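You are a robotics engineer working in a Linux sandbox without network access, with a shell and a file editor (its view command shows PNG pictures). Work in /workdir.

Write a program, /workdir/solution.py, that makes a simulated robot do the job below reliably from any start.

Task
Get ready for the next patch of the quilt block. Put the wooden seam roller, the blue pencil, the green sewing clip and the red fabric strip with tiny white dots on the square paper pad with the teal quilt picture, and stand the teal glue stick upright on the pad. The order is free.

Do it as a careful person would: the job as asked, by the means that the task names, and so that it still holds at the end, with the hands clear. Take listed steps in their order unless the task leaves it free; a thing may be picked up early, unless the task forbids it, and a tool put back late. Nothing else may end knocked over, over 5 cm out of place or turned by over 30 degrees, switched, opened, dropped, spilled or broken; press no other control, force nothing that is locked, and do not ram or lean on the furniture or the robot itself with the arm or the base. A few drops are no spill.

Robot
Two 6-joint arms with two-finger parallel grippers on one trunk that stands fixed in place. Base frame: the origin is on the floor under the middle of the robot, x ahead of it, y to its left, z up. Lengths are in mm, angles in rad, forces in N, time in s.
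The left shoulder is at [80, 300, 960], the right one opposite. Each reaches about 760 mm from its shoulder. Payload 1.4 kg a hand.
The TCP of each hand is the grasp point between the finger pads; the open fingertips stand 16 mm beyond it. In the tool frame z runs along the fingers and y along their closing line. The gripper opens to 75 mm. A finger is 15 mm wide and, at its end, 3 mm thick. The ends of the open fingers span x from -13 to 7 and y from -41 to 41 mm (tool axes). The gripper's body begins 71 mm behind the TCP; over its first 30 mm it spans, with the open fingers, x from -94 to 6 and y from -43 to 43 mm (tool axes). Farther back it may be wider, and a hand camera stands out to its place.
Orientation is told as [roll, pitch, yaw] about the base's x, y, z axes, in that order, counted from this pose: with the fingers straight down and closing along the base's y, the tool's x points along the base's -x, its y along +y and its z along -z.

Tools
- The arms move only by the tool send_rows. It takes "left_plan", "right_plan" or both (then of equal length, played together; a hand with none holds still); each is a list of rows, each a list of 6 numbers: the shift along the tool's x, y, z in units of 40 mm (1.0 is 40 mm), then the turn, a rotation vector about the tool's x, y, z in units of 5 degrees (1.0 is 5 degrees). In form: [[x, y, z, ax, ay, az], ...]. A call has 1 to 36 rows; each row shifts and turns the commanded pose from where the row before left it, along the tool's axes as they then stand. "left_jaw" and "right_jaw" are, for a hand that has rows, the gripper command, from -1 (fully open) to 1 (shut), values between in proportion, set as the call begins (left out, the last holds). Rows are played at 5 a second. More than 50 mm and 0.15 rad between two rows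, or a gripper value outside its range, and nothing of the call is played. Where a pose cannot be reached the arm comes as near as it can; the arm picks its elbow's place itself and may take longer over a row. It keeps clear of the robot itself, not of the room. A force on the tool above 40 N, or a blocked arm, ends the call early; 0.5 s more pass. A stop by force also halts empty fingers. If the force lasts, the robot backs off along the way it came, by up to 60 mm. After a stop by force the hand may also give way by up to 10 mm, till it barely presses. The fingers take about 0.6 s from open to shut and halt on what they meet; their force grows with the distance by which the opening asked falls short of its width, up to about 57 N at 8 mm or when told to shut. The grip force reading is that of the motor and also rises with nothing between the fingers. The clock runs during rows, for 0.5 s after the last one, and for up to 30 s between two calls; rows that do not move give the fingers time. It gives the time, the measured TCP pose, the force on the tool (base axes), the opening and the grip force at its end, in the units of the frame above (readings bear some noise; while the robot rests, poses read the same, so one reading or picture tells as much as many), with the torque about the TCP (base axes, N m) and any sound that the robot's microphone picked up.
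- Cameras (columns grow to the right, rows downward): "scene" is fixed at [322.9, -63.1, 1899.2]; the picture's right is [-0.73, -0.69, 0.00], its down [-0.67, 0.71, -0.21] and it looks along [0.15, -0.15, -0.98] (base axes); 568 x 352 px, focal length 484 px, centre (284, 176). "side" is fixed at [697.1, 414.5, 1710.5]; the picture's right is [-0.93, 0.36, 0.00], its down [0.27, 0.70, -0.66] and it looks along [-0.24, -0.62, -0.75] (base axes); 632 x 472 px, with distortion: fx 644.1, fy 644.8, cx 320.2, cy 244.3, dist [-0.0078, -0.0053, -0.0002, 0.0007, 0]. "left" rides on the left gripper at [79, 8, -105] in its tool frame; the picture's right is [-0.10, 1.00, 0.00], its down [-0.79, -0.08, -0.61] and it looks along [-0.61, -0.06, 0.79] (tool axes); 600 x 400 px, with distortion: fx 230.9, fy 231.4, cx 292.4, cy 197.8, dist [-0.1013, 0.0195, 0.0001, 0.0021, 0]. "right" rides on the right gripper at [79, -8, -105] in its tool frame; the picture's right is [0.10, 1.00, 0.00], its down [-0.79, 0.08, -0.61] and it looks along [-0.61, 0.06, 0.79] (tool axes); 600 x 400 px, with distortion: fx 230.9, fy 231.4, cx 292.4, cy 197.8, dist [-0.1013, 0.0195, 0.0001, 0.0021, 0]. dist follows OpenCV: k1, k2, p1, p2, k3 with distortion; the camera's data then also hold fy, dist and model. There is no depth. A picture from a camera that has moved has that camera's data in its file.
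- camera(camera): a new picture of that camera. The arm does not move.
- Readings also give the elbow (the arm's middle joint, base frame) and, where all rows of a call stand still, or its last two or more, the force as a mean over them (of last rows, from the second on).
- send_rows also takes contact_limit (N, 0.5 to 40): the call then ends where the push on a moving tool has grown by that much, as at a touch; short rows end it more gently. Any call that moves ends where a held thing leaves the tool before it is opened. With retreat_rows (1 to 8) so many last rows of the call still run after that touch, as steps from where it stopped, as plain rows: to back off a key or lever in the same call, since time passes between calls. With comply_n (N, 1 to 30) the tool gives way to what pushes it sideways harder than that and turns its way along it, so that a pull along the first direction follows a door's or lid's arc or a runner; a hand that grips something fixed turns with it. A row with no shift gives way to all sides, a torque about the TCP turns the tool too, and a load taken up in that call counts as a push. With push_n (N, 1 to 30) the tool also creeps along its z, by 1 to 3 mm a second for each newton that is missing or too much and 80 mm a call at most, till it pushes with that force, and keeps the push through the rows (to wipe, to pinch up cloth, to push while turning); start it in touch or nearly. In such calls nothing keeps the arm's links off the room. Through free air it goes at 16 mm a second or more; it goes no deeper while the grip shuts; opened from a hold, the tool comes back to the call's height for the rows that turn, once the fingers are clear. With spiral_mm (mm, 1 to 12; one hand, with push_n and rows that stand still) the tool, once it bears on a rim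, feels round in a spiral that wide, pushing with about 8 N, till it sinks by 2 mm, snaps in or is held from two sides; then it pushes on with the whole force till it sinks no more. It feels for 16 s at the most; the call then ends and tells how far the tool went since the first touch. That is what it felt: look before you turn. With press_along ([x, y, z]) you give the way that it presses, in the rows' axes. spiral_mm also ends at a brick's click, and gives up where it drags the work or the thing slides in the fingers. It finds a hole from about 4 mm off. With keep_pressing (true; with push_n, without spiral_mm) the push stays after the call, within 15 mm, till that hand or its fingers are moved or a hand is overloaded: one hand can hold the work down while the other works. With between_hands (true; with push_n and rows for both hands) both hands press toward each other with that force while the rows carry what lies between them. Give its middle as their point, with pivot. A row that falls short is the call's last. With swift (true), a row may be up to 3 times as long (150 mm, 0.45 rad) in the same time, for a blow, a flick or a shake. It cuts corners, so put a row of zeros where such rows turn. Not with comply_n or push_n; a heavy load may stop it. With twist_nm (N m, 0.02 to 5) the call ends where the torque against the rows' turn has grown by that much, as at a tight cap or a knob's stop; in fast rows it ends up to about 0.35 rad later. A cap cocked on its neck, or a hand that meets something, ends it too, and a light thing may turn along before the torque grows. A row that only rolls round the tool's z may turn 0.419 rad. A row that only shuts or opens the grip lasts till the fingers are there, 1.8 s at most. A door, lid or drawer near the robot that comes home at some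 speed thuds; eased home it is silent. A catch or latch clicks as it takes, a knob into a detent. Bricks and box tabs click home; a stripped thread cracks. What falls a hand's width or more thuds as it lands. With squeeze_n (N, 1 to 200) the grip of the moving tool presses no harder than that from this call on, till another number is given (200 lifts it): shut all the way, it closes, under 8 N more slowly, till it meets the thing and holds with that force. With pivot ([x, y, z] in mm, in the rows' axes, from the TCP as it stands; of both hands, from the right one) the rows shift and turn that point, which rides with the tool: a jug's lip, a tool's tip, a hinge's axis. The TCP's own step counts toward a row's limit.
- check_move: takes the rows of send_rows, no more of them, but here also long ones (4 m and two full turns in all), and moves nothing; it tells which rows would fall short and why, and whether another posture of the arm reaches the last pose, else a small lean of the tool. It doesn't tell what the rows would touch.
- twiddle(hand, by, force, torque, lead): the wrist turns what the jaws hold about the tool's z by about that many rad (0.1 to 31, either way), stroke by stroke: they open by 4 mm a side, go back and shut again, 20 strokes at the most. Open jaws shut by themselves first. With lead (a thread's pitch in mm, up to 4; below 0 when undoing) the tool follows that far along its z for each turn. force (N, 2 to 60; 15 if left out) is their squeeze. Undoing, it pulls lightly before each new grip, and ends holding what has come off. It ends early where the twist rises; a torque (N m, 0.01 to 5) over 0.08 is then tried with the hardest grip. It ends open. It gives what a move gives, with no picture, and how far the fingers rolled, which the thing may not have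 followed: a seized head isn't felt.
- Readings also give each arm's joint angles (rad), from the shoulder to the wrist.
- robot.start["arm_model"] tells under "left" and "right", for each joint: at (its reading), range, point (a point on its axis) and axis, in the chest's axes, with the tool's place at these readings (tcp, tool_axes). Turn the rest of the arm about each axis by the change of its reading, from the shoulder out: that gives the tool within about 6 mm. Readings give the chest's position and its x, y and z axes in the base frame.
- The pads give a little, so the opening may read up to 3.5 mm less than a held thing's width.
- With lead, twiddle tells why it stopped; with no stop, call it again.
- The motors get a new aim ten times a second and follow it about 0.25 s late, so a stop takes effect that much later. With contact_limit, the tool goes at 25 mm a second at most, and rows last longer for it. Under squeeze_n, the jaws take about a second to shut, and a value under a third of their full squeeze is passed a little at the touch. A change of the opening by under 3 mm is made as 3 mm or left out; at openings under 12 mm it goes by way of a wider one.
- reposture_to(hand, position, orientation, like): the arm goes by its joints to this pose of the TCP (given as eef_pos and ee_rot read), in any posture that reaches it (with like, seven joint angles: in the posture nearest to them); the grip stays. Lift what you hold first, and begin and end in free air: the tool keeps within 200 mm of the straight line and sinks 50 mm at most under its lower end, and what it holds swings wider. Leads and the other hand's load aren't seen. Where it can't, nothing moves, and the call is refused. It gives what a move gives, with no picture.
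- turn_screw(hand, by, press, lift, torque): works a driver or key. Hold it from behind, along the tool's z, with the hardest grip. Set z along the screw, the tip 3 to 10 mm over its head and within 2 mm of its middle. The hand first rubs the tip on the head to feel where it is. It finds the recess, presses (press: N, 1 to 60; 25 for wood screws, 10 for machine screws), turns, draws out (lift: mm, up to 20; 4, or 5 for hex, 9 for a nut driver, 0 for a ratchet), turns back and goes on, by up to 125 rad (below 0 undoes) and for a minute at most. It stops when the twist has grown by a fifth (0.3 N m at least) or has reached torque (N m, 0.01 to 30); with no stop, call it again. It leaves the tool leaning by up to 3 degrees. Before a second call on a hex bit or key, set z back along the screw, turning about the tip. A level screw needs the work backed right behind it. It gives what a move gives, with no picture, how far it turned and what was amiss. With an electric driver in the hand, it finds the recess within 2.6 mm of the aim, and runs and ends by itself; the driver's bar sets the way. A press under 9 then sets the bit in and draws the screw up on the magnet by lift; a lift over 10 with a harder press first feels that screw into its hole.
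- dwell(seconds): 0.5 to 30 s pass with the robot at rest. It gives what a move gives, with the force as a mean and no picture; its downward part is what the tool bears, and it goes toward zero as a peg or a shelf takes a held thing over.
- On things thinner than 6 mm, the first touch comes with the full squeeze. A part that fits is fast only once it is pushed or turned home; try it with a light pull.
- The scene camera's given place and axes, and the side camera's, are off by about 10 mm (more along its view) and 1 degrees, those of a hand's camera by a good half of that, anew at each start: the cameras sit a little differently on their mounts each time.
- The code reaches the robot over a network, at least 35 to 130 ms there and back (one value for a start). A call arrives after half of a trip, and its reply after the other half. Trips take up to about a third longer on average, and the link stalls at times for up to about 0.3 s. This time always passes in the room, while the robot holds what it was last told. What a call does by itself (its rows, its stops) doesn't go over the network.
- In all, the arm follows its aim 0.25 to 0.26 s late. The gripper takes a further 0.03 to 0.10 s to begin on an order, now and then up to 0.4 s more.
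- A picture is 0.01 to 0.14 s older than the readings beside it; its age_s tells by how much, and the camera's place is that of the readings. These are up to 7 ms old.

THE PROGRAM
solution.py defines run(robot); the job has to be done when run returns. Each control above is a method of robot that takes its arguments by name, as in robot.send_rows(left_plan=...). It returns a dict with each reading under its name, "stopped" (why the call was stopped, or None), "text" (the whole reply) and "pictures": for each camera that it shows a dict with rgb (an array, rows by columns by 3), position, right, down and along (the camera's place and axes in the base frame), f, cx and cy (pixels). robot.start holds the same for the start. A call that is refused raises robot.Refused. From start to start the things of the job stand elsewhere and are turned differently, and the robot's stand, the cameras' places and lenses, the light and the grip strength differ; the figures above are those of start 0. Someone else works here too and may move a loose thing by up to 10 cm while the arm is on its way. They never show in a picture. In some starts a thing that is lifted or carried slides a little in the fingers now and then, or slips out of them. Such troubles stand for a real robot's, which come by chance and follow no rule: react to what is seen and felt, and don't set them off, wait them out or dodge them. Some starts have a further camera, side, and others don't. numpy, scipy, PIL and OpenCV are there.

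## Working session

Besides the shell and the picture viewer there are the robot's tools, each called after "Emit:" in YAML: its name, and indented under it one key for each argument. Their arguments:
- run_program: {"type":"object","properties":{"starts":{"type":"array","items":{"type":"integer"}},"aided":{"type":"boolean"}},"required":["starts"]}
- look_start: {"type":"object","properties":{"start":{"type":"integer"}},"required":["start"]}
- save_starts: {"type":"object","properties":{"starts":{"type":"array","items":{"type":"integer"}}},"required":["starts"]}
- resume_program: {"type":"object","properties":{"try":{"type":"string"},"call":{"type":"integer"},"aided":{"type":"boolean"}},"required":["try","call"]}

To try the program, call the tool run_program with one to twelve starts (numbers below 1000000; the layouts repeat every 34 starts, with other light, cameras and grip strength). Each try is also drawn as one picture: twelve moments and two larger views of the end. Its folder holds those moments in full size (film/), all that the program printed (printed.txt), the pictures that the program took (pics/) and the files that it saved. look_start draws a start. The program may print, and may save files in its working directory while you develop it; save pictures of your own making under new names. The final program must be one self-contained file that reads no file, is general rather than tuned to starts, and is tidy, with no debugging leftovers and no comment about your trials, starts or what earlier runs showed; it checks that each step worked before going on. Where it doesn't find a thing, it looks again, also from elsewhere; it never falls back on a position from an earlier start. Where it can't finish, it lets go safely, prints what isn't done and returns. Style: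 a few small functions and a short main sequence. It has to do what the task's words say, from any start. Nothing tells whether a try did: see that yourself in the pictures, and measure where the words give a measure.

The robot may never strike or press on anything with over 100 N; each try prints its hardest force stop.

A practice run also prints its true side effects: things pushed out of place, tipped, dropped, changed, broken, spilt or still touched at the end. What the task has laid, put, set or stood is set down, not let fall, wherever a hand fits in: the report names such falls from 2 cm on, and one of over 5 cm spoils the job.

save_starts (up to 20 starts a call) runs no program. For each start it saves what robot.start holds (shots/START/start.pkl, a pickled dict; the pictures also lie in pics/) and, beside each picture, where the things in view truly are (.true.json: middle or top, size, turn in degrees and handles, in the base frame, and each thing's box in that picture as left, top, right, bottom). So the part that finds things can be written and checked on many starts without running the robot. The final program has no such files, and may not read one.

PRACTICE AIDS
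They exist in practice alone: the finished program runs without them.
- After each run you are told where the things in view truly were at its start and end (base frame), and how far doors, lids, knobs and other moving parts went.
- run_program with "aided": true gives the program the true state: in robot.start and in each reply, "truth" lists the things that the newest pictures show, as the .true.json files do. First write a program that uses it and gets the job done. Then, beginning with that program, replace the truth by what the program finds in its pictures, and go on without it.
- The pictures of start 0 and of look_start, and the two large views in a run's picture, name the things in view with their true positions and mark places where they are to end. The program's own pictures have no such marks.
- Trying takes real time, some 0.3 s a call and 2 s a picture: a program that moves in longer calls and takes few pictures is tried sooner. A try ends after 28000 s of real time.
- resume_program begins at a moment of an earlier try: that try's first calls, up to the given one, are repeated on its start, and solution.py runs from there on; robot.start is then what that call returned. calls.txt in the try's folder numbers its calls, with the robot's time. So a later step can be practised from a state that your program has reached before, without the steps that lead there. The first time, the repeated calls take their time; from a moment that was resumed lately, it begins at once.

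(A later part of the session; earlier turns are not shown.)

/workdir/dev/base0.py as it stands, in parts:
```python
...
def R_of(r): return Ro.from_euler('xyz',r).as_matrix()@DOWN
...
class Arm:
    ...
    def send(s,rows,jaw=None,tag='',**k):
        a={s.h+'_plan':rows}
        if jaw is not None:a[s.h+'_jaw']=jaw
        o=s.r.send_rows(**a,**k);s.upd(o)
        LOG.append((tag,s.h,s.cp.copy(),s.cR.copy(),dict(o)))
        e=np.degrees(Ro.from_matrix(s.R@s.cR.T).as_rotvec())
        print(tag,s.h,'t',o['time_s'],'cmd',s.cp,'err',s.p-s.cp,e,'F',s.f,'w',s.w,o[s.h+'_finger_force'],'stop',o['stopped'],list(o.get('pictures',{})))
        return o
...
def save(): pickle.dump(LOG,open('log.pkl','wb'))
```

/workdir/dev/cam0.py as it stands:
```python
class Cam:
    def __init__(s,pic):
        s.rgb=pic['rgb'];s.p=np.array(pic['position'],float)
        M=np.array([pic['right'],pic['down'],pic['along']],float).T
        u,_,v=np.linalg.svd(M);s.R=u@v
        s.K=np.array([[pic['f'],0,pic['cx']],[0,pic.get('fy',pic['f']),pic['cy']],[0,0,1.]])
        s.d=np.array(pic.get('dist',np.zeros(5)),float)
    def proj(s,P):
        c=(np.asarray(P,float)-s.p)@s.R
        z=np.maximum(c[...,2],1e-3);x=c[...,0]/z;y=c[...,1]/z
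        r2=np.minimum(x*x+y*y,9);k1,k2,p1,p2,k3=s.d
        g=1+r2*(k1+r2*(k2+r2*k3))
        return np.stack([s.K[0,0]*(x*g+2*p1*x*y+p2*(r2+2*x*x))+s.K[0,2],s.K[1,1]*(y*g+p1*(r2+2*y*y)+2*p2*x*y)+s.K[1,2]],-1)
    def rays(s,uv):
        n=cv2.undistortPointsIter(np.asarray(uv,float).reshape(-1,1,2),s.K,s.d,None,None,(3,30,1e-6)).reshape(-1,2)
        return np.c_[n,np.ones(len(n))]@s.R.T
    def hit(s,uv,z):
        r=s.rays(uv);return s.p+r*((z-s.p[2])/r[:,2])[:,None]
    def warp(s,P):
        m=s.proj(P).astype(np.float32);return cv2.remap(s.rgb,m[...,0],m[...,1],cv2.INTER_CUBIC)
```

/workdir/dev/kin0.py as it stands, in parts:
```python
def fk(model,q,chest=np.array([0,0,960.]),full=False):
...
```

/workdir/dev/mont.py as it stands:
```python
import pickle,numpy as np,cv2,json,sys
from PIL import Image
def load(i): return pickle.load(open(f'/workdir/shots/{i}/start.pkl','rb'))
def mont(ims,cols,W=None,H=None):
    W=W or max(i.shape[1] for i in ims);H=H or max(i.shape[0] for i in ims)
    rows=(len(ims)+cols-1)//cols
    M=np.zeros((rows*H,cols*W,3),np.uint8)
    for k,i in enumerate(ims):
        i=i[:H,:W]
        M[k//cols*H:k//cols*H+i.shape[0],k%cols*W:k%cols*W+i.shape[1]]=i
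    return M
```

View /workdir/dev/z.png

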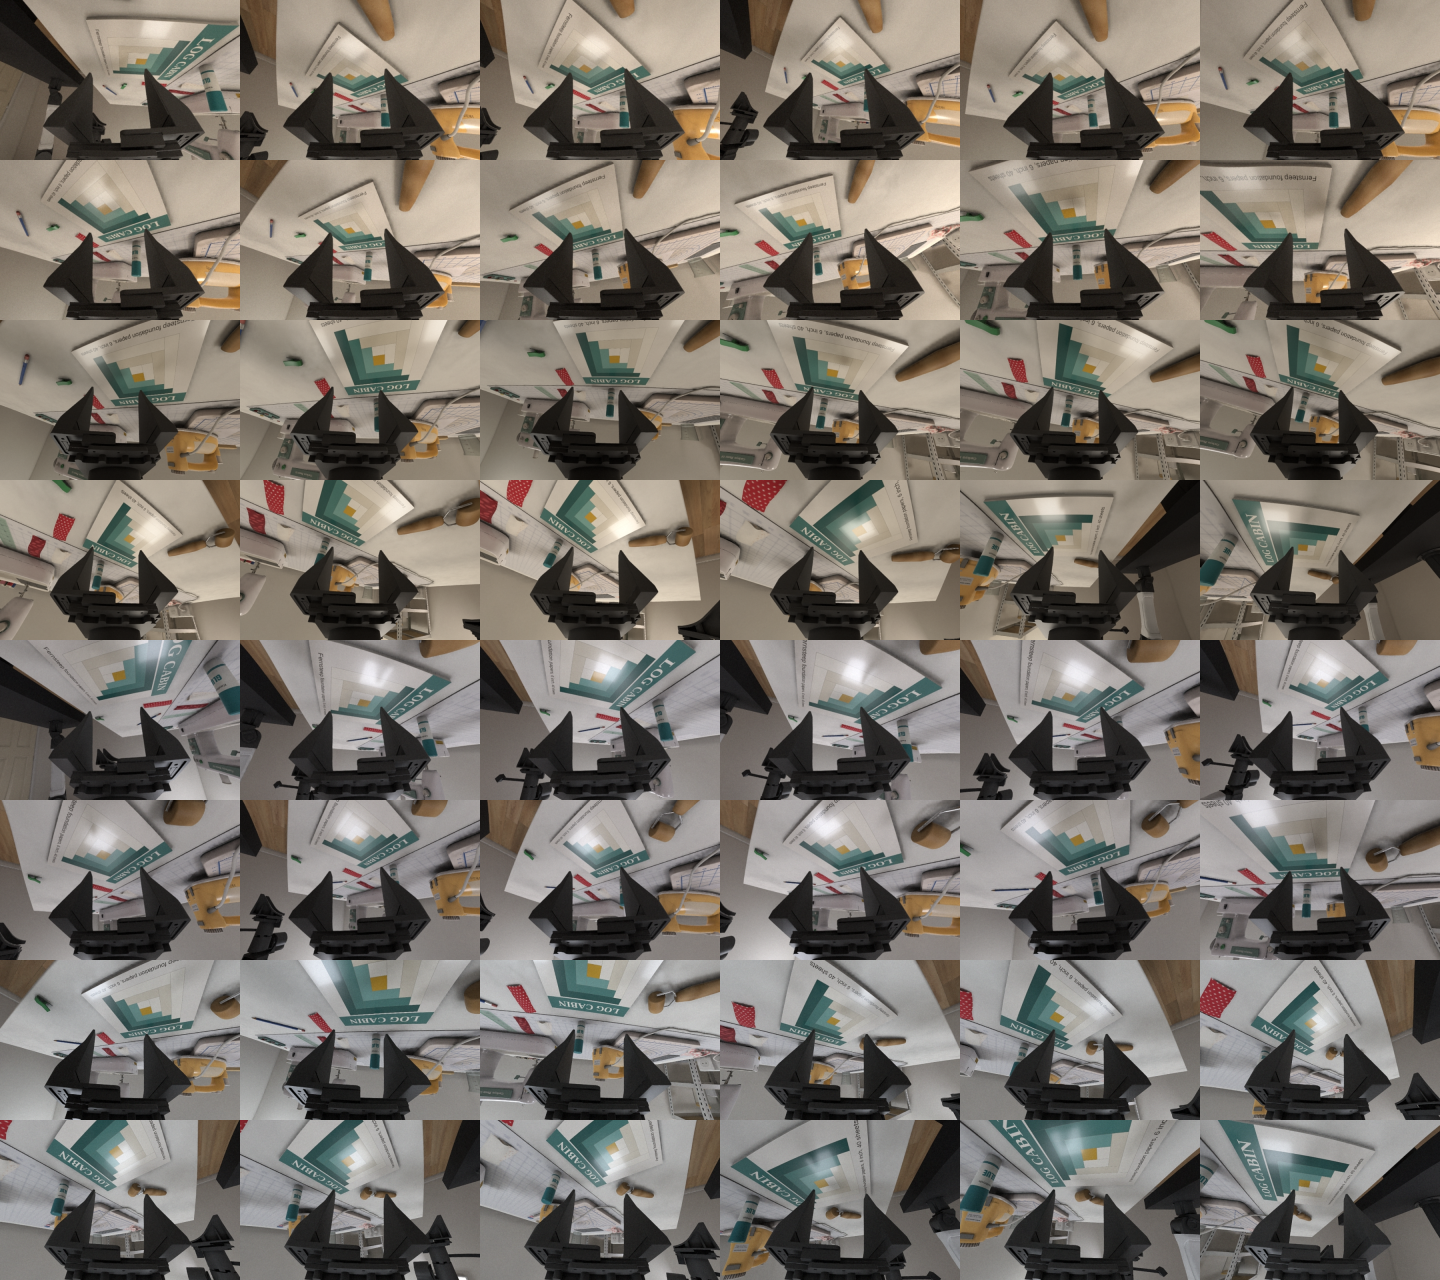

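```bash
cd /workdir/dev; cat > t.py <<'E'
exec(open('base0.py').read());exec(open('kin0.py').read());exec(open('cam0.py').read())
from mont import *
L=pickle.load(open(f'../runs/003_start11/log.pkl','rb'))
P=[(h,o['pictures'][h]) for tag,h,cp,cR,o in L if tag=='pic']
c=Cam(P[12][1])
# pad frame: u to the right of the print, v toward the banner
uv=np.array([[185,71],[513,9],[423,206],[274.5,207.5]],float)
for W,H in ((184,190),(190,184)):
  obj=np.array([[W/2,-H/2,0],[-W/2,-H/2,0],[-W/2,H/2,0],[W/2,H/2,0]],float)
  ok_,rv,tv=cv2.solvePnP(obj,uv,c.K,c.d,flags=cv2.SOLVEPNP_IPPE)
  rv,tv=cv2.solvePnPRefineLM(obj,uv,c.K,c.d,rv,tv)
  print(W,H,cv2.projectPoints(obj,rv,tv,c.K,c.d)[0].reshape(-1,2)-uv)
W,H=184,190
obj=np.array([[W/2,-H/2,0],[-W/2,-H/2,0],[-W/2,H/2,0],[W/2,H/2,0]],float)
ok_,rv,tv=cv2.solvePnP(obj,uv,c.K,c.d,flags=cv2.SOLVEPNP_IPPE);rv,tv=cv2.solvePnPRefineLM(obj,uv,c.K,c.d,rv,tv)
R=cv2.Rodrigues(rv)[0];c.R=R.T;c.p=(-R.T@tv).ravel()
g=np.arange(-110,110,.25)
X,Y=np.meshgrid(g,-g)
im=c.warp(np.stack([X,Y,0*X],-1))
for k in range(-100,101,20):
    i=int((k+110)*4);cv2.line(im,(i,0),(i,12),(255,0,0));cv2.putText(im,str(k),(i,24),0,.4,(255,0,0));cv2.line(im,(0,i),(12,i),(255,0,0));cv2.putText(im,str(-k),(12,i),0,.4,(255,0,0))
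Image.fromarray(im).save('z.png')
E
python t.py
```

```text
184 190 [[-0.13 -0.45]
 [-0.35  0.73]
 [ 2.88 -0.94]
 [-2.14  0.05]]
190 184 [[ 0.23 -0.27]
 [-0.72  1.34]
 [ 6.27 -1.77]
 [-5.7  -0.68]]
```

View /workdir/dev/z.png

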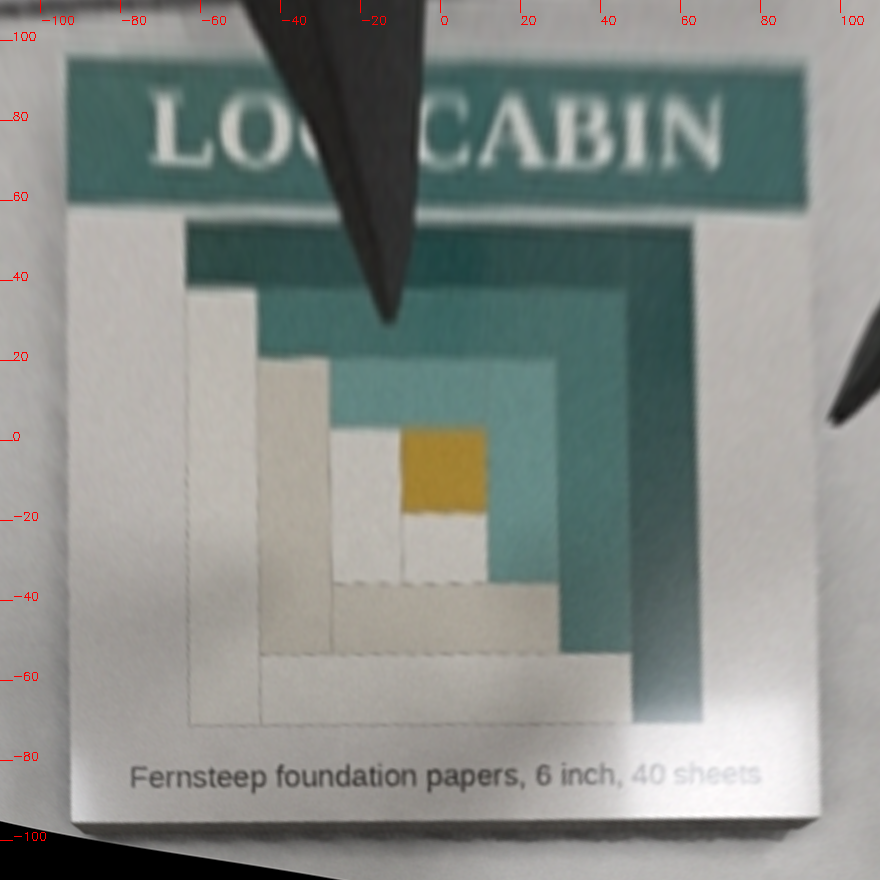

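```bash
cd /workdir/dev; cat > padfit0.py <<'E'
from scipy.optimize import least_squares
def pad_edges(g):
    """points, normals toward the lighter side, ids. g: a,b,c,d half sizes; cy; banner low; top; half width; bottom"""
    a,b,c,d,cy,bl,top,hw,ky=g
    S=[]
    def H(y,x0,x1,n):S.append(((x0,y),(x1,y),(0,n)))
    def V(x,y0,y1,n):S.append(((x,y0),(x,y1),(n,0)))
    Y=lambda v:cy+v*ky
    H(top,-hw,hw,1);H(bl,-hw,hw,-1);V(-hw,bl,top,-1);V(hw,bl,top,1)
    H(Y(d),-d,d,1);V(d,Y(-d),Y(d),1);H(Y(-d),c,d,-1);V(-d,Y(c),Y(d),-1)
    H(Y(c),-d,c,-1);V(c,Y(-d),Y(c),-1);H(Y(-c),b,c,-1);V(-c,Y(b),Y(c),-1)
    H(Y(b),-c,b,-1);V(b,Y(-c),Y(b),-1);H(Y(-b),a,b,-1);V(-b,Y(a),Y(b),-1)
    H(Y(a),-b,-a,-1);V(a,Y(-b),Y(-a),-1);H(Y(-a),-a,a,-1);V(-a,Y(-a),Y(a),-1)
    P=[];N=[];I=[]
    for i,((p,q,n),k) in enumerate(zip(S,[30,30,6,6,20,20,3,3,18,18,3,3,12,12,3,3,3,3,4,4])):
        t=(np.arange(k)+1)/(k+1)
        P.append(np.array(p)+t[:,None]*(np.array(q)-p));N+= [n]*k;I+=[i]*k
    P=np.vstack(P);return np.c_[P,0*P[:,0]],np.c_[np.array(N,float),0*P[:,0]],np.array(I)
G0=np.array([10.6,28.3,46,63.6,-8.3,58.5,95,92,1.0])
def template(g,X,Y):
    a,b,c,d,cy,bl,top,hw,ky=g;y=(Y-cy)/ky;T=np.zeros_like(X)
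    m=(abs(X)<d)&(abs(y)<d);T[m&((y>c)|(X>c))]=1
    m=(abs(X)<c)&(abs(y)<c);T[m&((y>b)|(X>b))]=1
    m=(abs(X)<b)&(abs(y)<b);T[m&((y>a)|(X>a))]=.7
    T[(abs(X)<a)&(abs(y)<a)]=-1.5
    T[(abs(X)<hw)&(Y>bl)&(Y<top)]=.85
    return T
def measure(c,P,N,rng):
    s=np.arange(-rng-1,rng+1.01,.25)
    Q=P[:,None]+N[:,None]*s[None,:,None]
    uv=c.proj(Q).astype(np.float32)
    img=cv2.GaussianBlur(c.rgb.astype(np.float32),(0,0),.7)
    v=cv2.remap(img,uv[...,0],uv[...,1],cv2.INTER_LINEAR)
    I=v[...,0]+v[...,2]*.3
    g=(I[:,8:]-I[:,:-8])
    g=cv2.GaussianBlur(g,(7,1),0)
    k=g.argmax(1);r=np.arange(len(P))
    dark=(v.max(-1)<55).any(1)
    good=(g[r,k]>6)&(k>0)&(k<g.shape[1]-1)&~dark
    return uv[r,k+4],good
def refine(c,g,rngs=(6,4,2,1.5)):
    P,N,I=pad_edges(g)
    for rng in rngs:
        uv,good=measure(c,P,N,rng)
        if good.sum()<30:return None
        T=np.cross(N,[0,0,1.]);t=c.proj(P+T)-c.proj(P);t/=np.linalg.norm(t,axis=1)[:,None]+1e-9;n=t[:,::-1]*[1,-1]
        p0,R0=c.p.copy(),c.R.copy()
        def f(x):
            c.p=p0+x[:3];c.R=Ro.from_rotvec(x[3:]/200).as_matrix()@R0
            return ((c.proj(P[good])-uv[good])*n[good]).sum(1)
        r=least_squares(f,np.zeros(6),loss='cauchy',f_scale=rng/3);e=f(r.x)
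    return good,uv,n,e
E
cat > t.py <<'E'
for f in('base0','kin0','cam0','padfit0'):exec(open(f+'.py').read())
from mont import *
OUT=[];ims=[]
for s in (16,11,8):
  L=pickle.load(open(f'../runs/003_start{s}/log.pkl','rb'))
  T={t['name']:t for t in L[0][4]['truth']}['foundation paper pad']
  Rp=Ro.from_euler('z',T['yaw'],degrees=True).as_matrix();pp=np.r_[T['centre'][:2],906.7]
  for i,(tag,h,cp,cR,o) in enumerate(L):
    if tag!='pic':continue
    c=Cam(o['pictures'][h]);c.p=Rp.T@(c.p-pp);c.R=Rp.T@c.R;p0,R0=c.p.copy(),c.R.copy()
    gx=np.arange(-110,110,3.);X,Y=np.meshgrid(gx,gx);Tm=template(G0,X,Y).astype(np.float32)
    gx=np.arange(-170,170,3.);X,Y=np.meshgrid(gx,gx);best=(-1,)
    for rx in(-4,-2,0,2,4):
     for ry in(-4,-2,0,2,4):
      for rz in(-4,0,4):
        c.R=Ro.from_rotvec(np.radians([rx,ry,rz])).as_matrix()@R0
        w=c.warp(np.stack([X,Y,0*X],-1)).astype(np.float32)
        F=np.clip((w[...,2]-w[...,0])/(w.sum(-1)+90)+.02,-.15,.12)*(w.max(-1)>55)
        m=cv2.matchTemplate(F,Tm,cv2.TM_CCOEFF_NORMED);_,v,_,l=cv2.minMaxLoc(m)
        if v>best[0]:best=(v,c.R,np.array(l)*3.-60)
    c.R=best[1];c.p=p0-np.r_[best[2],0]
    r=refine(c,G0)
    if r is None:continue
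    good,uv,n,e=r
    im=c.rgb.copy()
    for q in c.proj(pad_edges(G0)[0]):cv2.circle(im,tuple(map(int,q.round())),1,(255,0,0),-1)
    ims.append(cv2.resize(im,None,fx=.5,fy=.5,interpolation=cv2.INTER_AREA))
    rd=L[i-1][4];Rt=R_of(rd[h+'_ee_rot']);pt=np.array(rd[h+'_eef_pos'])
    dR=Rp@c.R@R0.T@Rp.T;cw=Rp@c.p+pp;cw0=Rp@p0+pp
    tcp=cw+dR@(pt-cw0)
    print(s,h[0],'%.2f'%best[0],good.sum(),'%.2f'%np.median(abs(e)),'rot(base)',np.degrees(Ro.from_matrix(dR).as_rotvec()),'rot(tool)',Rt.T@np.degrees(Ro.from_matrix(dR).as_rotvec()),'dcam',cw-cw0,'dtcp',tcp-pt,np.array(rd[h+'_joint angles'])[[0,1,3,4,5,6]])
    OUT.append(dict(s=s,h=h,pic=o['pictures'][h],p=c.p.copy(),R=c.R.copy(),Rp=Rp,pp=pp,rd=rd,cp=cp,cR=cR,n=good.sum(),e=np.median(abs(e)),model=L[0][4]['arm_model'][h]))
pickle.dump(OUT,open('cal.pkl','wb'))
Image.fromarray(mont(ims[::3],5)).save('z.png')
E
python t.py
```

```text
16 l 0.73 46 0.21 rot(base) [ 5.1  -1.76  5.39] rot(tool) [-4.42  5.14 -3.5 ] dcam [-47.06  26.72   6.68] dtcp [-34.05  31.33  -4.11] [ 0.56  0.51  1.2   1.09  1.09 -0.93]
16 l 0.77 157 0.10 rot(base) [1.75 6.44 2.01] rot(tool) [ 2.17  5.45 -3.77] dcam [  8.63   1.95 -10.96] dtcp [  4.6    6.35 -21.54] [ 0.56  0.44  1.32  0.95  1.38 -0.22]
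16 l 0.78 176 0.16 rot(base) [2.03 6.51 2.18] rot(tool) [ 1.99  5.6  -4.  ] dcam [ 8.12  0.86 -8.9 ] dtcp [  4.01   5.75 -19.7 ] [ 0.55  0.63  1.02  1.1   1.35 -0.23]
16 l 0.81 174 0.15 rot(base) [1.82 6.69 1.99] rot(tool) [ 1.89  5.51 -4.26] dcam [ 8.68  1.55 -9.63] dtcp [  5.1    5.83 -20.74] [ 0.55  0.35  1.27  1.06  1.31 -0.18]
16 l 0.79 152 0.16 rot(base) [1.85 5.91 2.53] rot(tool) [ 0.99  5.86 -3.07] dcam [11.37  4.93 -9.36] dtcp [  7.23  11.03 -20.55] [ 0.61  0.47  1.26  0.99  1.57 -0.05]
16 l 0.78 175 0.18 rot(base) [2.04 5.91 2.17] rot(tool) [ 0.41  5.87 -3.02] dcam [11.04  2.83 -9.38] dtcp [  6.45   8.65 -20.91] [0.6  0.64 1.01 1.08 1.51 0.04]
16 l 0.76 190 0.20 rot(base) [1.84 6.23 1.91] rot(tool) [ 0.48  5.92 -3.26] dcam [ 10.88   1.93 -10.38] dtcp [  7.12   6.84 -22.78] [0.59 0.64 0.99 1.   1.47 0.05]
16 l 0.80 156 0.14 rot(base) [1.91 5.96 2.53] rot(tool) [-0.71  5.7  -3.55] dcam [12.08  4.3  -9.99] dtcp [  8.63  10.66 -22.39] [0.62 0.34 1.44 0.86 1.5  0.2 ]
16 l 0.79 158 0.11 rot(base) [2.25 4.54 2.48] rot(tool) [-1.91  5.1  -1.48] dcam [ 15.82   7.8  -10.47] dtcp [ 11.75  15.26 -20.41] [0.73 0.57 1.05 1.14 1.83 0.42]
16 l 0.86 171 0.19 rot(base) [2.32 3.99 2.49] rot(tool) [-2.66  4.43 -0.86] dcam [17.43  9.4  -9.37] dtcp [ 12.79  17.13 -17.41] [0.74 0.58 0.91 1.39 1.94 0.59]
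16 l 0.75 59 0.20 rot(base) [ 1.72 -0.96  1.63] rot(tool) [-2.36 -0.84 -0.51] dcam [-39.03  21.69  12.71] dtcp [-37.65  26.7   14.2 ] [0.73 0.7  0.93 1.07 1.84 0.58]
16 l 0.76 161 0.13 rot(base) [1.83 4.45 2.3 ] rot(tool) [-3.17  4.12 -1.18] dcam [ 15.25   7.01 -12.49] dtcp [ 10.    13.72 -21.3 ] [0.62 0.51 1.27 0.99 1.85 0.69]
16 r 0.86 178 0.13 rot(base) [-1.55  0.32 -0.55] rot(tool) [ 1.63 -0.38 -0.01] dcam [-2.19 -1.05  3.87] dtcp [-3.04 -3.88  4.65] [0.65 0.78 0.79 1.46 1.93 1.09]
16 r 0.89 198 0.19 rot(base) [-1.44  0.84 -0.54] rot(tool) [ 1.71  0.35 -0.08] dcam [-3.87 -0.22  5.03] dtcp [-5.16 -3.    4.17] [0.58 0.77 0.72 1.41 1.85 0.86]
16 r 0.89 181 0.19 rot(base) [-1.49  0.45 -0.45] rot(tool) [ 1.55  0.1  -0.47] dcam [-4.96 -2.62  2.14] dtcp [-5.52 -4.77  1.84] [0.71 0.56 1.02 1.23 2.05 0.87]
16 r 0.88 165 0.15 rot(base) [-1.52  0.84 -0.6 ] rot(tool) [ 1.54  0.99 -0.22] dcam [-4.87 -5.05  3.96] dtcp [-5.52 -7.74  1.84] [0.73 0.62 1.07 1.05 1.9  0.57]
16 r 0.87 174 0.14 rot(base) [-1.41  1.23 -0.39] rot(tool) [ 1.18  1.47 -0.32] dcam [-5.42 -4.53  4.08] dtcp [-6.41 -6.66  0.96] [0.66 0.56 1.14 0.99 1.85 0.41]
16 r 0.88 172 0.19 rot(base) [-1.36  0.98 -0.49] rot(tool) [ 1.18  1.23 -0.35] dcam [-5.37 -5.38  4.17] dtcp [-6.05 -7.57  1.67] [0.74 0.6  1.09 1.03 1.97 0.47]
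16 r 0.90 191 0.16 rot(base) [-1.73  1.76 -0.64] rot(tool) [0.83 2.39 0.28] dcam [-3.38 -5.02  9.43] dtcp [-5.16 -8.37  4.97] [0.59 0.6  0.94 1.28 1.64 0.08]
16 r 0.86 184 0.16 rot(base) [-1.67  1.72 -0.59] rot(tool) [0.8  2.33 0.  ] dcam [-3.68 -7.    5.42] dtcp [-4.64 -9.61  0.55] [0.73 0.58 0.96 1.09 1.76 0.18]
16 r 0.89 194 0.20 rot(base) [-1.83  1.75 -0.71] rot(tool) [0.41 2.58 0.25] dcam [-2.   -7.58  8.52] dtcp [ -3.28 -10.89   3.65] [ 0.74  0.78  0.58  1.4   1.7  -0.01]
16 r 0.78 196 0.30 rot(base) [-1.76  2.42 -0.54] rot(tool) [-0.29  2.98  0.5 ] dcam [-1.61 -7.22  8.44] dtcp [ -3.81 -10.09   2.73] [ 0.56  0.78  0.77  1.2   1.54 -0.23]
16 r 0.85 190 0.23 rot(base) [-2.65  2.81 -0.07] rot(tool) [-2.16  2.92  1.34] dcam [  1.4  -11.99   7.08] dtcp [ -0.96 -14.36   1.29] [ 0.51  0.43  1.35  1.02  1.14 -0.89]
16 r 0.81 170 0.27 rot(base) [-2.86  2.97 -0.09] rot(tool) [-2.95  2.54  1.37] dcam [  6.7  -11.55   9.05] dtcp [  3.23 -15.02   4.8 ] [ 0.52  0.69  0.94  1.38  1.21 -1.13]
11 l 0.84 160 0.17 rot(base) [ 0.39 -1.98 -1.09] rot(tool) [-1.49  1.09  1.37] dcam [ -4.57 -10.65  -2.07] dtcp [-2.57 -9.34 -3.73] [ 0.68  0.92  0.59  1.47  1.54 -1.38]
11 l 0.77 166 0.18 rot(base) [ 0.17 -2.5  -0.96] rot(tool) [-1.51  0.29  2.2 ] dcam [ -2.22 -11.1    0.61] dtcp [ -2.36 -10.73  -0.38] [ 0.58  0.63  1.02  1.12  1.09 -0.99]
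11 l 0.84 198 0.23 rot(base) [ 0.37 -2.06 -1.18] rot(tool) [-1.28 -0.77  1.88] dcam [ 1.61 -8.17 -2.98] dtcp [ 1.84 -8.87 -1.7 ] [ 0.6   0.83  0.68  1.27  1.38 -0.33]
11 l 0.88 199 0.18 rot(base) [ 0.49 -2.1  -1.41] rot(tool) [-0.99 -0.85  2.22] dcam [ 1.37 -8.65 -1.85] dtcp [ 0.75 -9.83 -0.31] [ 0.58  0.57  1.15  0.94  1.38 -0.27]
11 l 0.84 200 0.24 rot(base) [ 0.57 -2.09 -1.26] rot(tool) [-1.16 -0.72  2.1 ] dcam [ 1.44 -9.15 -2.12] dtcp [ 1.22 -9.98 -0.85] [ 0.57  0.81  0.73  1.17  1.35 -0.28]
11 l 0.88 195 0.20 rot(base) [ 0.5  -1.78 -1.28] rot(tool) [-0.83 -1.05  1.81] dcam [ 2.4  -6.95 -3.14] dtcp [ 2.34 -8.33 -1.24] [ 0.63  0.63  1.07  0.98  1.56 -0.1 ]
11 l 0.87 199 0.24 rot(base) [ 0.72 -1.87 -1.27] rot(tool) [-0.92 -0.96  1.97] dcam [ 1.78 -8.28 -2.55] dtcp [ 1.79 -9.5  -0.75] [ 0.63  0.78  0.79  1.1   1.5  -0.  ]
11 l 0.88 191 0.35 rot(base) [ 0.81 -1.9  -1.22] rot(tool) [-0.84 -0.85  2.08] dcam [ 1.59 -8.89 -2.12] dtcp [  1.22 -10.12  -0.45] [0.62 0.78 0.78 1.02 1.46 0.01]
11 l 0.91 189 0.15 rot(base) [ 0.67 -1.99 -0.99] rot(tool) [-0.75 -1.17  1.85] dcam [ 2.19 -6.3  -2.26] dtcp [ 2.41 -7.43  0.17] [0.64 0.43 1.34 0.8  1.49 0.15]
11 l 0.88 191 0.14 rot(base) [ 0.71 -1.54 -0.92] rot(tool) [-0.6 -1.3  1.3] dcam [ 1.45 -6.99 -3.5 ] dtcp [ 2.21 -8.14 -0.99] [0.75 0.7  0.87 1.13 1.83 0.36]
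11 l 0.87 187 0.21 rot(base) [ 0.69 -1.41 -1.02] rot(tool) [-0.19 -1.22  1.4 ] dcam [ 1.14 -7.27 -3.15] dtcp [ 1.65 -8.88 -0.59] [0.75 0.81 0.76 1.06 1.84 0.52]
11 l 0.88 186 0.12 rot(base) [ 0.08 -0.93 -1.04] rot(tool) [ 0.96 -0.58  0.84] dcam [-1.6  -2.54 -4.4 ] dtcp [ 0.73 -4.1  -2.84] [0.75 0.81 0.74 1.46 1.92 1.54]
11 r 0.84 176 0.18 rot(base) [-1.94 -1.61  1.11] rot(tool) [ 0.66 -2.36 -1.27] dcam [-19.37   5.35   9.45] dtcp [-16.68   5.05  13.71] [0.69 0.81 0.73 1.5  1.93 1.09]
11 r 0.90 181 0.14 rot(base) [-1.67 -1.5   0.43] rot(tool) [ 0.88 -1.85 -1.02] dcam [-19.97   0.28   6.86] dtcp [-18.73  -0.05  10.55] [0.74 0.59 0.98 1.24 2.05 0.88]
11 r 0.92 180 0.18 rot(base) [-1.57 -1.46  1.02] rot(tool) [ 0.97 -1.73 -1.31] dcam [-19.06  -0.23  11.18] dtcp [-17.35   0.15  14.36] [0.69 0.65 0.79 1.48 1.97 0.71]
11 r 0.82 171 0.26 rot(base) [-0.99 -0.93  0.6 ] rot(tool) [ 0.78 -0.35 -1.21] dcam [-13.74 -11.27   9.16] dtcp [-13.63 -11.02   9.72] [0.56 0.65 0.86 1.07 1.54 0.14]
11 r 0.88 180 0.10 rot(base) [-1.28 -1.38  0.57] rot(tool) [ 1.21 -0.88 -1.28] dcam [-17.25  -8.57   9.47] dtcp [-16.58  -8.52  11.1 ] [0.8  0.63 0.9  1.15 1.89 0.31]
11 r 0.90 194 0.21 rot(base) [-1.2  -1.13  0.54] rot(tool) [ 1.24 -0.3  -1.16] dcam [-12.43 -11.08  12.33] dtcp [-11.86 -11.54  12.63] [0.62 0.74 0.67 1.31 1.5  0.13]
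11 r 0.89 198 0.19 rot(base) [-1.04 -0.91  0.48] rot(tool) [ 1.15  0.1  -0.91] dcam [ -7.73 -13.65  14.91] dtcp [ -7.29 -14.36  14.53] [ 0.66  0.72  0.73  1.36  1.5  -0.1 ]
11 r 0.89 188 0.19 rot(base) [-1.04 -1.02  0.57] rot(tool) [ 1.14 -0.13 -1.06] dcam [-10.73 -11.58  14.86] dtcp [-10.28 -11.96  15.  ] [ 0.76  0.84  0.47  1.45  1.69 -0.02]
11 r 0.81 176 0.29 rot(base) [-0.9  -0.38  0.62] rot(tool) [ 0.39  0.74 -0.8 ] dcam [ -1.18 -16.64  13.23] dtcp [ -2.01 -17.13  11.71] [ 0.62  0.72  0.72  1.33  1.23 -0.43]
11 r 0.81 165 0.41 rot(base) [-0.91 -0.14  0.72] rot(tool) [-0.07  0.81 -0.84] dcam [ -0.71 -15.76  12.1 ] dtcp [ -2.02 -16.28  10.34] [ 0.62  0.72  0.96  1.02  1.28 -0.65]
11 r 0.86 197 0.23 rot(base) [-0.96 -0.23  0.89] rot(tool) [-0.22  0.92 -0.94] dcam [  3.27 -17.44  12.44] dtcp [  1.63 -18.22  10.46] [ 0.53  0.44  1.33  1.02  1.14 -0.9 ]
11 r 0.81 194 0.31 rot(base) [-0.4   0.77  1.09] rot(tool) [-0.96  0.27 -0.97] dcam [  9.22 -12.19  19.93] dtcp [  6.32 -13.04  19.46] [ 0.7   0.78  0.76  1.46  1.48 -0.96]
8 l 0.80 163 0.18 rot(base) [0.74 1.5  0.78] rot(tool) [ 0.9   0.57 -1.5 ] dcam [ 1.55  1.68 -3.11] dtcp [ 2.07  1.94 -4.12] [ 0.68  0.75  0.8   1.2   1.1  -0.97]
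8 l 0.77 169 0.23 rot(base) [0.58 1.73 0.31] rot(tool) [ 1.12  1.06 -1.02] dcam [ 5.57  4.21 -4.05] dtcp [ 4.5   4.92 -6.04] [ 0.69  0.68  1.02  1.04  1.27 -0.49]
8 l 0.85 201 0.26 rot(base) [0.63 1.69 0.51] rot(tool) [ 0.83  1.22 -1.17] dcam [ 5.3   4.05 -3.03] dtcp [ 4.83  4.97 -5.46] [ 0.71  0.85  0.63  1.19  1.3  -0.38]
8 l 0.80 178 0.24 rot(base) [0.61 1.76 0.12] rot(tool) [ 1.05  1.2  -0.96] dcam [ 4.21  2.82 -3.83] dtcp [ 2.87  3.43 -6.06] [ 0.67  0.74  0.93  1.06  1.2  -0.39]
8 l 0.86 193 0.20 rot(base) [0.45 1.58 0.4 ] rot(tool) [ 0.73  1.22 -0.92] dcam [ 5.24  4.68 -3.6 ] dtcp [ 4.46  5.51 -6.02] [ 0.68  0.68  0.99  1.    1.38 -0.26]
8 l 0.87 195 0.19 rot(base) [0.61 1.68 0.34] rot(tool) [ 0.66  1.38 -1.  ] dcam [ 4.48  3.45 -2.68] dtcp [ 3.66  4.31 -5.49] [ 0.67  0.59  0.96  1.09  1.31 -0.22]
8 l 0.88 190 0.21 rot(base) [0.39 1.6  0.31] rot(tool) [ 0.68  1.39 -0.64] dcam [ 6.09  4.97 -3.16] dtcp [ 4.9   5.8  -5.93] [ 0.72  0.72  0.9   1.06  1.56 -0.1 ]
8 l 0.87 197 0.19 rot(base) [0.67 1.63 0.17] rot(tool) [ 0.54  1.56 -0.66] dcam [ 3.8   2.55 -2.34] dtcp [ 2.67  3.34 -5.55] [ 0.7   0.56  0.99  1.05  1.43 -0.1 ]
8 l 0.86 193 0.18 rot(base) [0.69 1.57 0.63] rot(tool) [ 0.04  1.58 -0.92] dcam [ 5.08  3.33 -1.12] dtcp [ 4.09  5.05 -4.31] [0.71 0.78 0.57 1.4  1.48 0.11]
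8 l 0.88 184 0.18 rot(base) [0.64 1.63 0.27] rot(tool) [ 0.13  1.62 -0.69] dcam [ 4.63  5.28 -3.32] dtcp [ 3.65  6.24 -6.82] [0.74 0.55 1.16 0.86 1.49 0.15]
8 l 0.89 196 0.16 rot(base) [0.8  1.54 0.6 ] rot(tool) [-0.36  1.76 -0.37] dcam [ 4.93  3.51 -2.59] dtcp [ 3.94  5.44 -6.24] [0.83 0.92 0.46 1.31 1.82 0.36]
8 l 0.86 171 0.14 rot(base) [0.71 1.53 0.52] rot(tool) [-0.85  1.53 -0.23] dcam [ 2.19  2.71 -3.41] dtcp [ 0.86  4.49 -6.8 ] [0.74 0.74 0.92 1.04 1.84 0.64]
8 r 0.89 184 0.12 rot(base) [0.13 1.85 1.9 ] rot(tool) [-0.1   1.54 -2.15] dcam [-5.27 -9.79 -3.23] dtcp [-4.86 -6.3  -6.66] [0.66 0.43 1.27 1.3  2.07 1.25]
8 r 0.87 183 0.31 rot(base) [-0.06  1.62  2.49] rot(tool) [-0.74  1.29 -2.57] dcam [ -2.85 -10.38  -3.49] dtcp [-2.35 -5.49 -6.66] [0.58 0.65 0.97 1.24 2.06 0.91]
8 r 0.84 168 0.28 rot(base) [-0.6   1.01  2.74] rot(tool) [-0.93  1.02 -2.64] dcam [  3.91 -11.64  -4.85] dtcp [ 2.53 -6.34 -7.11] [0.62 0.61 0.93 1.13 1.88 0.55]
8 r 0.85 179 0.19 rot(base) [-0.16 -0.38  3.04] rot(tool) [-1.1  -0.14 -2.86] dcam [ 4.57 -8.32 -6.39] dtcp [ 1.67 -3.14 -5.89] [0.58 0.29 1.56 0.82 1.59 0.15]
8 r 0.84 185 0.17 rot(base) [0.2  0.08 2.7 ] rot(tool) [-1.08 -0.   -2.48] dcam [ 6.15 -8.79 -6.41] dtcp [ 2.96 -4.45 -6.3 ] [0.66 0.5  1.23 1.09 1.6  0.11]
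8 r 0.82 186 0.18 rot(base) [ 0.87 -0.06  2.7 ] rot(tool) [-1.1  -0.4  -2.58] dcam [ 6.6  -6.58 -6.65] dtcp [ 3.09 -2.37 -5.43] [ 0.54  0.61  0.97  1.4   1.46 -0.17]
8 r 0.85 184 0.26 rot(base) [ 0.68 -0.15  3.15] rot(tool) [-1.55 -0.3  -2.81] dcam [ 9.78 -6.23 -6.64] dtcp [ 4.99 -1.7  -5.4 ] [ 0.52  0.61  0.88  1.3   1.4  -0.21]
8 r 0.87 195 0.29 rot(base) [ 0.74 -0.81  2.91] rot(tool) [-1.14 -0.68 -2.81] dcam [ 9.88 -4.34 -6.51] dtcp [ 5.74 -0.34 -4.35] [ 0.5   0.45  1.16  1.16  1.32 -0.26]
8 r 0.83 180 0.35 rot(base) [0.82 0.39 3.03] rot(tool) [-1.91 -0.4  -2.49] dcam [12.92 -8.44 -5.91] dtcp [ 7.84 -3.74 -5.15] [ 0.52  0.68  0.7   1.39  1.49 -0.28]
8 r 0.76 166 0.28 rot(base) [ 0.7  -0.64  2.64] rot(tool) [-0.76 -0.61 -2.63] dcam [ 9.16 -3.58 -7.22] dtcp [ 4.96 -1.13 -5.52] [ 0.52  0.47  1.33  1.08  1.28 -0.51]
8 r 0.80 154 0.34 rot(base) [ 0.77 -0.51  3.01] rot(tool) [-1.42 -0.92 -2.66] dcam [12.05 -1.62 -5.46] dtcp [ 6.26  0.78 -3.58] [ 0.51  0.51  1.26  0.93  1.23 -0.62]
8 r 0.87 194 0.28 rot(base) [ 1.9  -0.29  2.84] rot(tool) [-0.7  -1.75 -2.86] dcam [10.99  2.65 -8.11] dtcp [ 5.81  3.85 -4.52] [ 0.46  0.51  1.23  1.28  1.21 -1.14]
```

View /workdir/dev/z.png

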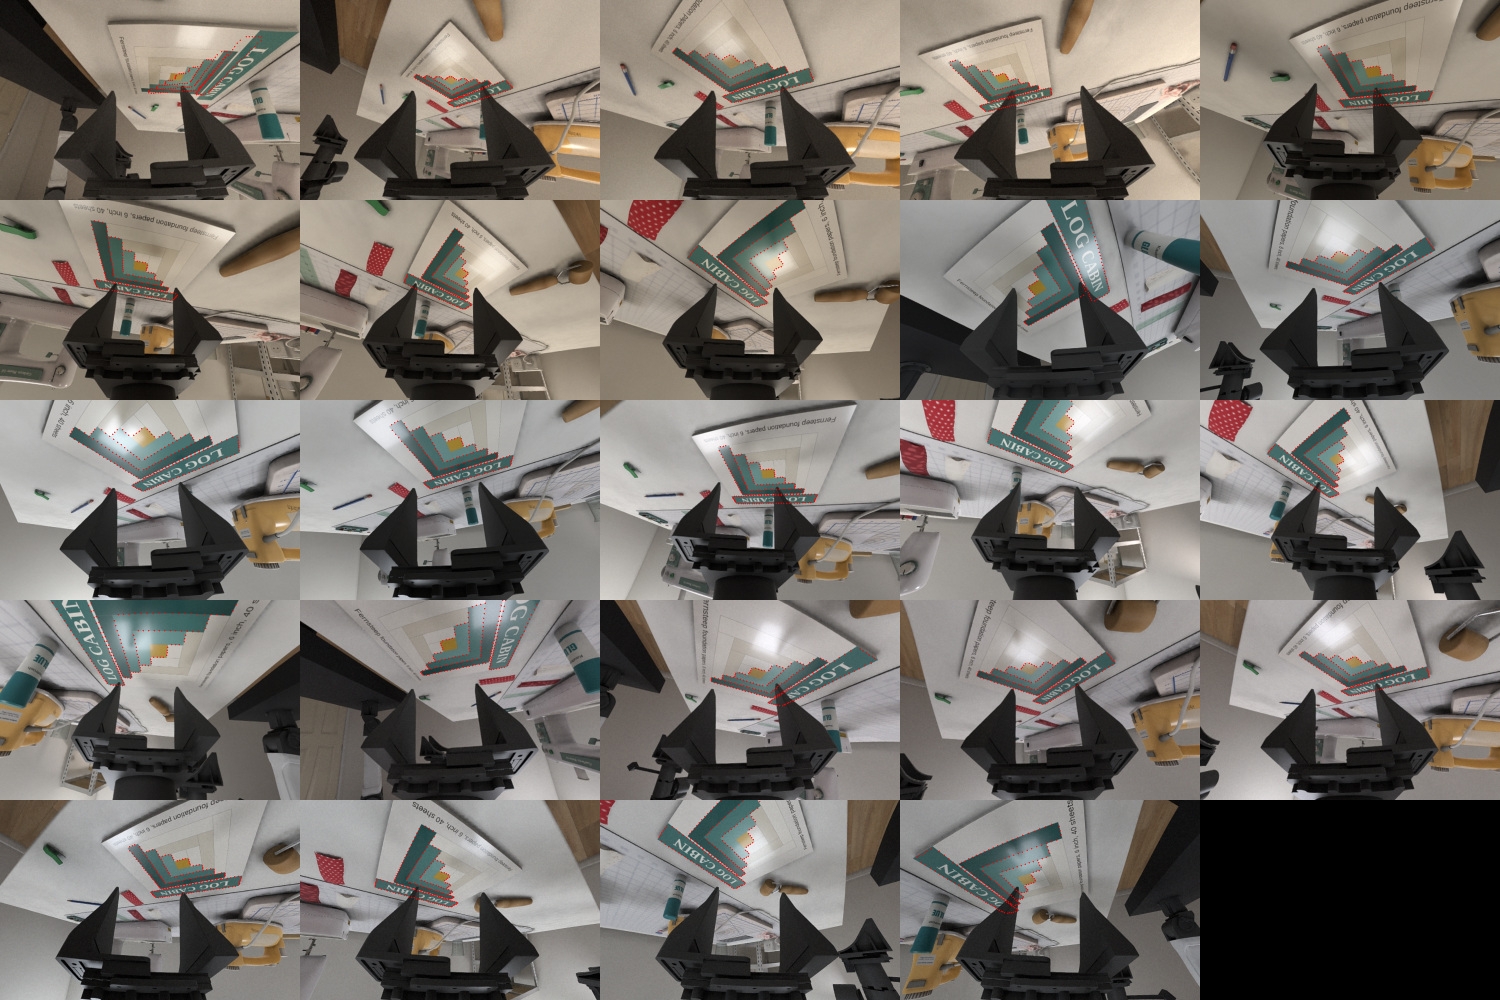

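```bash
cd /workdir/dev; cat > t2.py <<'E'
for f in('base0','kin0','cam0','padfit0'):exec(open(f+'.py').read())
D=[d for d in pickle.load(open('cal.pkl','rb')) if d['n']>140]
# refine the print geometry
M=[]
for d in D[::2]:
    c=Cam(d['pic']);c.p=d['p'].copy();c.R=d['R'].copy()
    good,uv,n,e=refine(c,G0,(1.5,));M.append((c,good,uv,n,c.p.copy(),c.R.copy()))
def f(x):
    g=G0.copy();g[[0,1,2,5,6,7,8]]+=x[:7]*[1,1,1,1,1,1,.01];P=pad_edges(g)[0];r=[]
    for i,(c,good,uv,n,p0,R0) in enumerate(M):
        y=x[7+6*i:13+6*i];c.p=p0+y[:3];c.R=Ro.from_rotvec(y[3:]/200).as_matrix()@R0
        r.append(((c.proj(P[good])-uv[good])*n[good]).sum(1))
    return np.concatenate(r)
r=least_squares(f,np.zeros(7+6*len(M)),loss='cauchy',f_scale=.4,max_nfev=10)
g=G0.copy();g[[0,1,2,5,6,7,8]]+=r.x[:7]*[1,1,1,1,1,1,.01];print(np.round(g,4).tolist(),np.median(abs(r.fun)))
for d in D:
    c=Cam(d['pic']);c.p=d['p'].copy();c.R=d['R'].copy();refine(c,g,(2,1.5));d['p'],d['R']=c.p,c.R
pickle.dump(D,open('cal2.pkl','wb'))
E
python t2.py
cat > t3.py <<'E'
for f in('base0','kin0','cam0','padfit0'):exec(open(f+'.py').read())
D=pickle.load(open('cal2.pkl','rb'))
J=[0,1,3,4,5,6]
def frames(d):
    h=d['h'];q=np.array(d['rd'][h+'_joint angles']);p,R,fr=fk(d['model'],q,full=True)
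    return [fr[j] for j in J],p,R
def pred(d,x):
    fr,p,R=d['fr'];c=d['c0']
    # gravity torque on each joint (N m), rough masses
    ms=[(1.2,(fr[1][0]+fr[2][0])/2,1),(1.0,(fr[2][0]+fr[3][0])/2,2),(.5,fr[3][0],2),(.4,fr[4][0],3),(.9,p-R@[44,0,110],5)]
    tau=np.array([sum(np.cross((pos-fr[j][0])/1000,[0,0,-9.81*m])@fr[j][1] for m,pos,l in ms if l>=j) for j in range(6)])
    d['tau']=tau
    dq=np.radians(x[:6]+x[12:18]*tau)
    cp=c.p+R@x[6:9];cR=R@Ro.from_rotvec(np.radians(x[9:12])).as_matrix()@R.T@c.R
    for j in range(5,-1,-1):
        Q=Ro.from_rotvec(fr[j][1]*dq[j]).as_matrix();cp=fr[j][0]+Q@(cp-fr[j][0]);cR=Q@cR
    return cp,cR
for s in (16,11,8):
  for h in('left','right'):
    E=[d for d in D if d['s']==s and d['h']==h]
    for d in E:d['fr']=frames(d);d['c0']=Cam(d['pic'])
    sig=np.r_[[1,1,1,3,3,3],[6]*3,[.6]*3,[0.01,.2,.2,.5,.5,.5],.3,.3,.3,.005]
    def f(x):
        r=[]
        for d in E:
            cp,cR=pred(d,x);Rp=Ro.from_euler('z',x[20],degrees=True).as_matrix()@d['Rp']
            r.append(np.r_[Rp@d['p']*(1+x[21])+d['pp']+[x[18],x[19],0]-cp,np.degrees(Ro.from_matrix(Rp@d['R']@cR.T).as_rotvec())*3])
        return np.r_[np.concatenate(r),x/sig*.7]
    r=least_squares(f,np.zeros(22),x_scale=sig);x=r.x;res=r.fun[:-22].reshape(-1,6)
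    print(s,h,'off',x[:6],'cam',x[6:12],'sag',x[12:18],x[18:21],'%.3f'%x[21],'\n    rms',res.std(0)/[1,1,1,3,3,3])
print(E[0]['tau'])
E
python t3.py
```

```text
[10.7115, 28.3854, 46.2603, 63.6, -8.3, 58.3538, 96.1581, 92.8568, 0.9964] 0.1198993297378253
16 left off [-1.53  3.39 -0.67  3.77  0.07  2.46] cam [-9.77  0.11  6.75  0.71  0.23 -0.09] sag [-0.   -0.1  -0.    0.01 -0.61 -0.  ] [-0.35  0.11  1.03] 0.001 
    rms [0.52 1.54 0.86 0.18 0.12 0.14]
16 right off [-0.19  1.4  -0.97  1.49  1.81  0.51] cam [  2.34  -1.49 -11.37  -1.08   0.2    0.04] sag [-0.   -0.03  0.07  0.14  0.04  0.  ] [-0.31 -0.16 -0.32] 0.004 
    rms [0.63 0.8  0.51 0.07 0.08 0.13]
11 left off [ 0.99 -1.69  1.39 -1.37  0.99 -0.79] cam [-2.14 -1.73  5.69 -0.52 -0.08  0.09] sag [ 0.    0.08 -0.08  0.05  0.35 -0.  ] [ 0.33 -0.21 -0.19] -0.002 
    rms [0.51 0.49 0.79 0.14 0.12 0.2 ]
11 right off [ 0.81 -0.17 -0.46  0.43  2.01 -0.51] cam [ 11.1   -3.84 -15.83  -0.31  -0.74   0.07] sag [-0.    0.02  0.03  0.07  0.07  0.  ] [-0.11 -0.1   0.05] -0.004 
    rms [0.54 0.45 0.43 0.08 0.11 0.12]
8 left off [-0.52  0.61 -0.43  0.49 -0.37  0.27] cam [-1.64  2.01 -1.21 -0.09  0.11 -0.07] sag [-0.    0.02  0.07  0.01 -0.19  0.  ] [-0.12  0.11 -0.03] -0.004 
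    rms [0.75 0.84 0.43 0.07 0.07 0.12]
8 right off [-0.25 -0.96  0.27 -0.51 -1.45 -2.96] cam [ 1.4  -4.53  6.82  0.28  0.06 -0.03] sag [-0.    0.03  0.07  0.03  0.15 -0.  ] [0.03 0.   0.11] -0.001 
    rms [0.45 0.58 0.42 0.09 0.11 0.14]
[ 0.    9.66  6.    0.35 -0.24  0.  ]
```

```bash
cd /workdir/dev; cat >> t3.py <<'E'
    
E
python - <<'E'
s=open('/workdir/dev/t3.py').read()
s=s.replace("    print(s,h,'off'","    RES[s,h]=x,E\n    if 0:print(s,h,'off'").replace("J=[0,1,3,4,5,6]","J=[0,1,3,4,5,6];RES={}").replace("[0.01,.2,.2,.5,.5,.5]","[0.01,.03,.03,.05,.05,.05]")
s+='''
from mont import *
ims=[];obs=[]
for (s,h),(x,E) in RES.items():
    G=np.array([d['pic']['rgb'].max(-1) for d in E]).astype(np.float32)
    M=np.sort(G,0)[-2]
    M=cv2.resize(cv2.GaussianBlur(M,(0,0),.6),None,fx=4,fy=4,interpolation=cv2.INTER_CUBIC)
    m=(M<105).astype(np.uint8);n,l,st,_=cv2.connectedComponentsWithStats(m);m=l==1+st[1:,4].argmax()
    v,u=np.nonzero(m);u=(u+.5)/4-.5;v=(v+.5)/4-.5
    F=[]
    for side in(-1,1):
        k=np.nonzero(side*(u-292)>0)[0];t=k[v[k]<v[k].min()+1];F.append([u[t].mean(),v[k].min()])
    for side in(-1,1):
        k=np.nonzero(v<330)[0];w=side*u[k];t=k[w>w.max()-.6];F.append([side*w.max(),v[t].mean()])
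    d=E[0];c=Cam(d['pic']);_,p,R=d['fr']
    c.p=R.T@(c.p-p)+x[6:9];c.R=Ro.from_rotvec(np.radians(x[9:12])).as_matrix()@R.T@c.R
    obs.append((c,np.array(F)));print(s,h,c.p,np.array(F).ravel(), d['rd'][h+'_grip_width'])
    r=c.rays(F[:2]);P=c.p+r*((16-c.p[2])/r[:,2])[:,None];print('   at z=16',P.ravel())
    ims.append(cv2.cvtColor(cv2.resize(M,(600,400)).clip(0,255).astype(np.uint8),cv2.COLOR_GRAY2RGB)[140:])
Image.fromarray(mont(ims,2)).save('z.png')
def f(x):
    P=np.array([[x[0],-x[1],x[2]],[x[0],x[1],x[2]],[x[3],-x[4],x[5]],[x[6],x[7],x[8]]])
    r=[]
    for i,(c,F) in enumerate(obs):
        Q=Ro.from_euler('z',x[9+i],degrees=True).as_matrix()
        r.append((c.proj((P+[44,0,0])@Q.T-[44,0,0])-F).ravel())
    return np.r_[np.concatenate(r),x[9:]]
r=least_squares(f,np.r_[7,39,16,0,75,-40,0,75,-40,np.zeros(6)]);print(r.x,r.fun[:-6].reshape(6,8))
'''
open('/workdir/dev/t4.py','w').write(s)
E
python t4.py
```

```text
[ 0.    9.66  6.    0.35 -0.24  0.  ]
16 left [ 69.06   6.84 -99.53] [224.07 181.12 364.77 171.62 107.62 314.94 508.88 327.26] 75.1
   at z=16 [ -3.54 -43.27  16.    -4.48  40.93  16.  ]
16 right [  81.95   -9.03 -116.65] [230.21 166.12 351.8  175.12 124.62 285.89 444.88 278.75] 75.1
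   at z=16 [  3.11 -39.69  16.     2.95  42.3   16.  ]
11 left [  77.97    5.59 -100.63] [226.54 175.88 360.82 163.62 118.88 297.65 495.88 297.81] 75.1
   at z=16 [  8.64 -39.8   16.     8.62  39.75  16.  ]
11 right [  86.91  -11.07 -117.38] [237.58 164.12 353.9  173.38 143.88 271.08 439.88 272.07] 75.1
   at z=16 [  6.43 -39.29  16.     6.6   39.79  16.  ]
8 left [  77.21    9.65 -107.82] [223.99 177.62 353.33 166.38 120.62 294.02 476.38 299.12] 75.0
   at z=16 [  2.38 -41.32  16.     2.32  40.64  16.  ]
8 right [ 80.85 -11.57 -98.07] [233.97 173.12 366.38 184.38 111.88 312.83 477.88 310.1 ] 75.0
   at z=16 [  7.83 -39.05  16.     7.9   39.81  16.  ]
[-539.62  331.03  898.44  -13.3    77.56  -57.52   -7.88   73.24  -62.49    5.25   -6.04    3.92   -6.1     5.64   -7.51] [[  6.89  -9.06  -3.4    0.54   2.32 -18.55  -1.31 -23.01]
 [ -5.85   8.06   0.53  -3.38  -1.35  -3.35  -0.3    0.87]
 [  3.56  -0.37  -1.07   7.77   4.58  12.81  -1.99   8.76]
 [ -9.3    6.96   2.15  -3.69  -8.68  10.41   4.71  10.78]
 [  3.57  -4.75   3.3    6.2    2.38  -3.34  -1.24  -5.22]
 [ -2.05   3.4   -4.77 -11.21  -0.19   4.54   1.41  11.25]]
```

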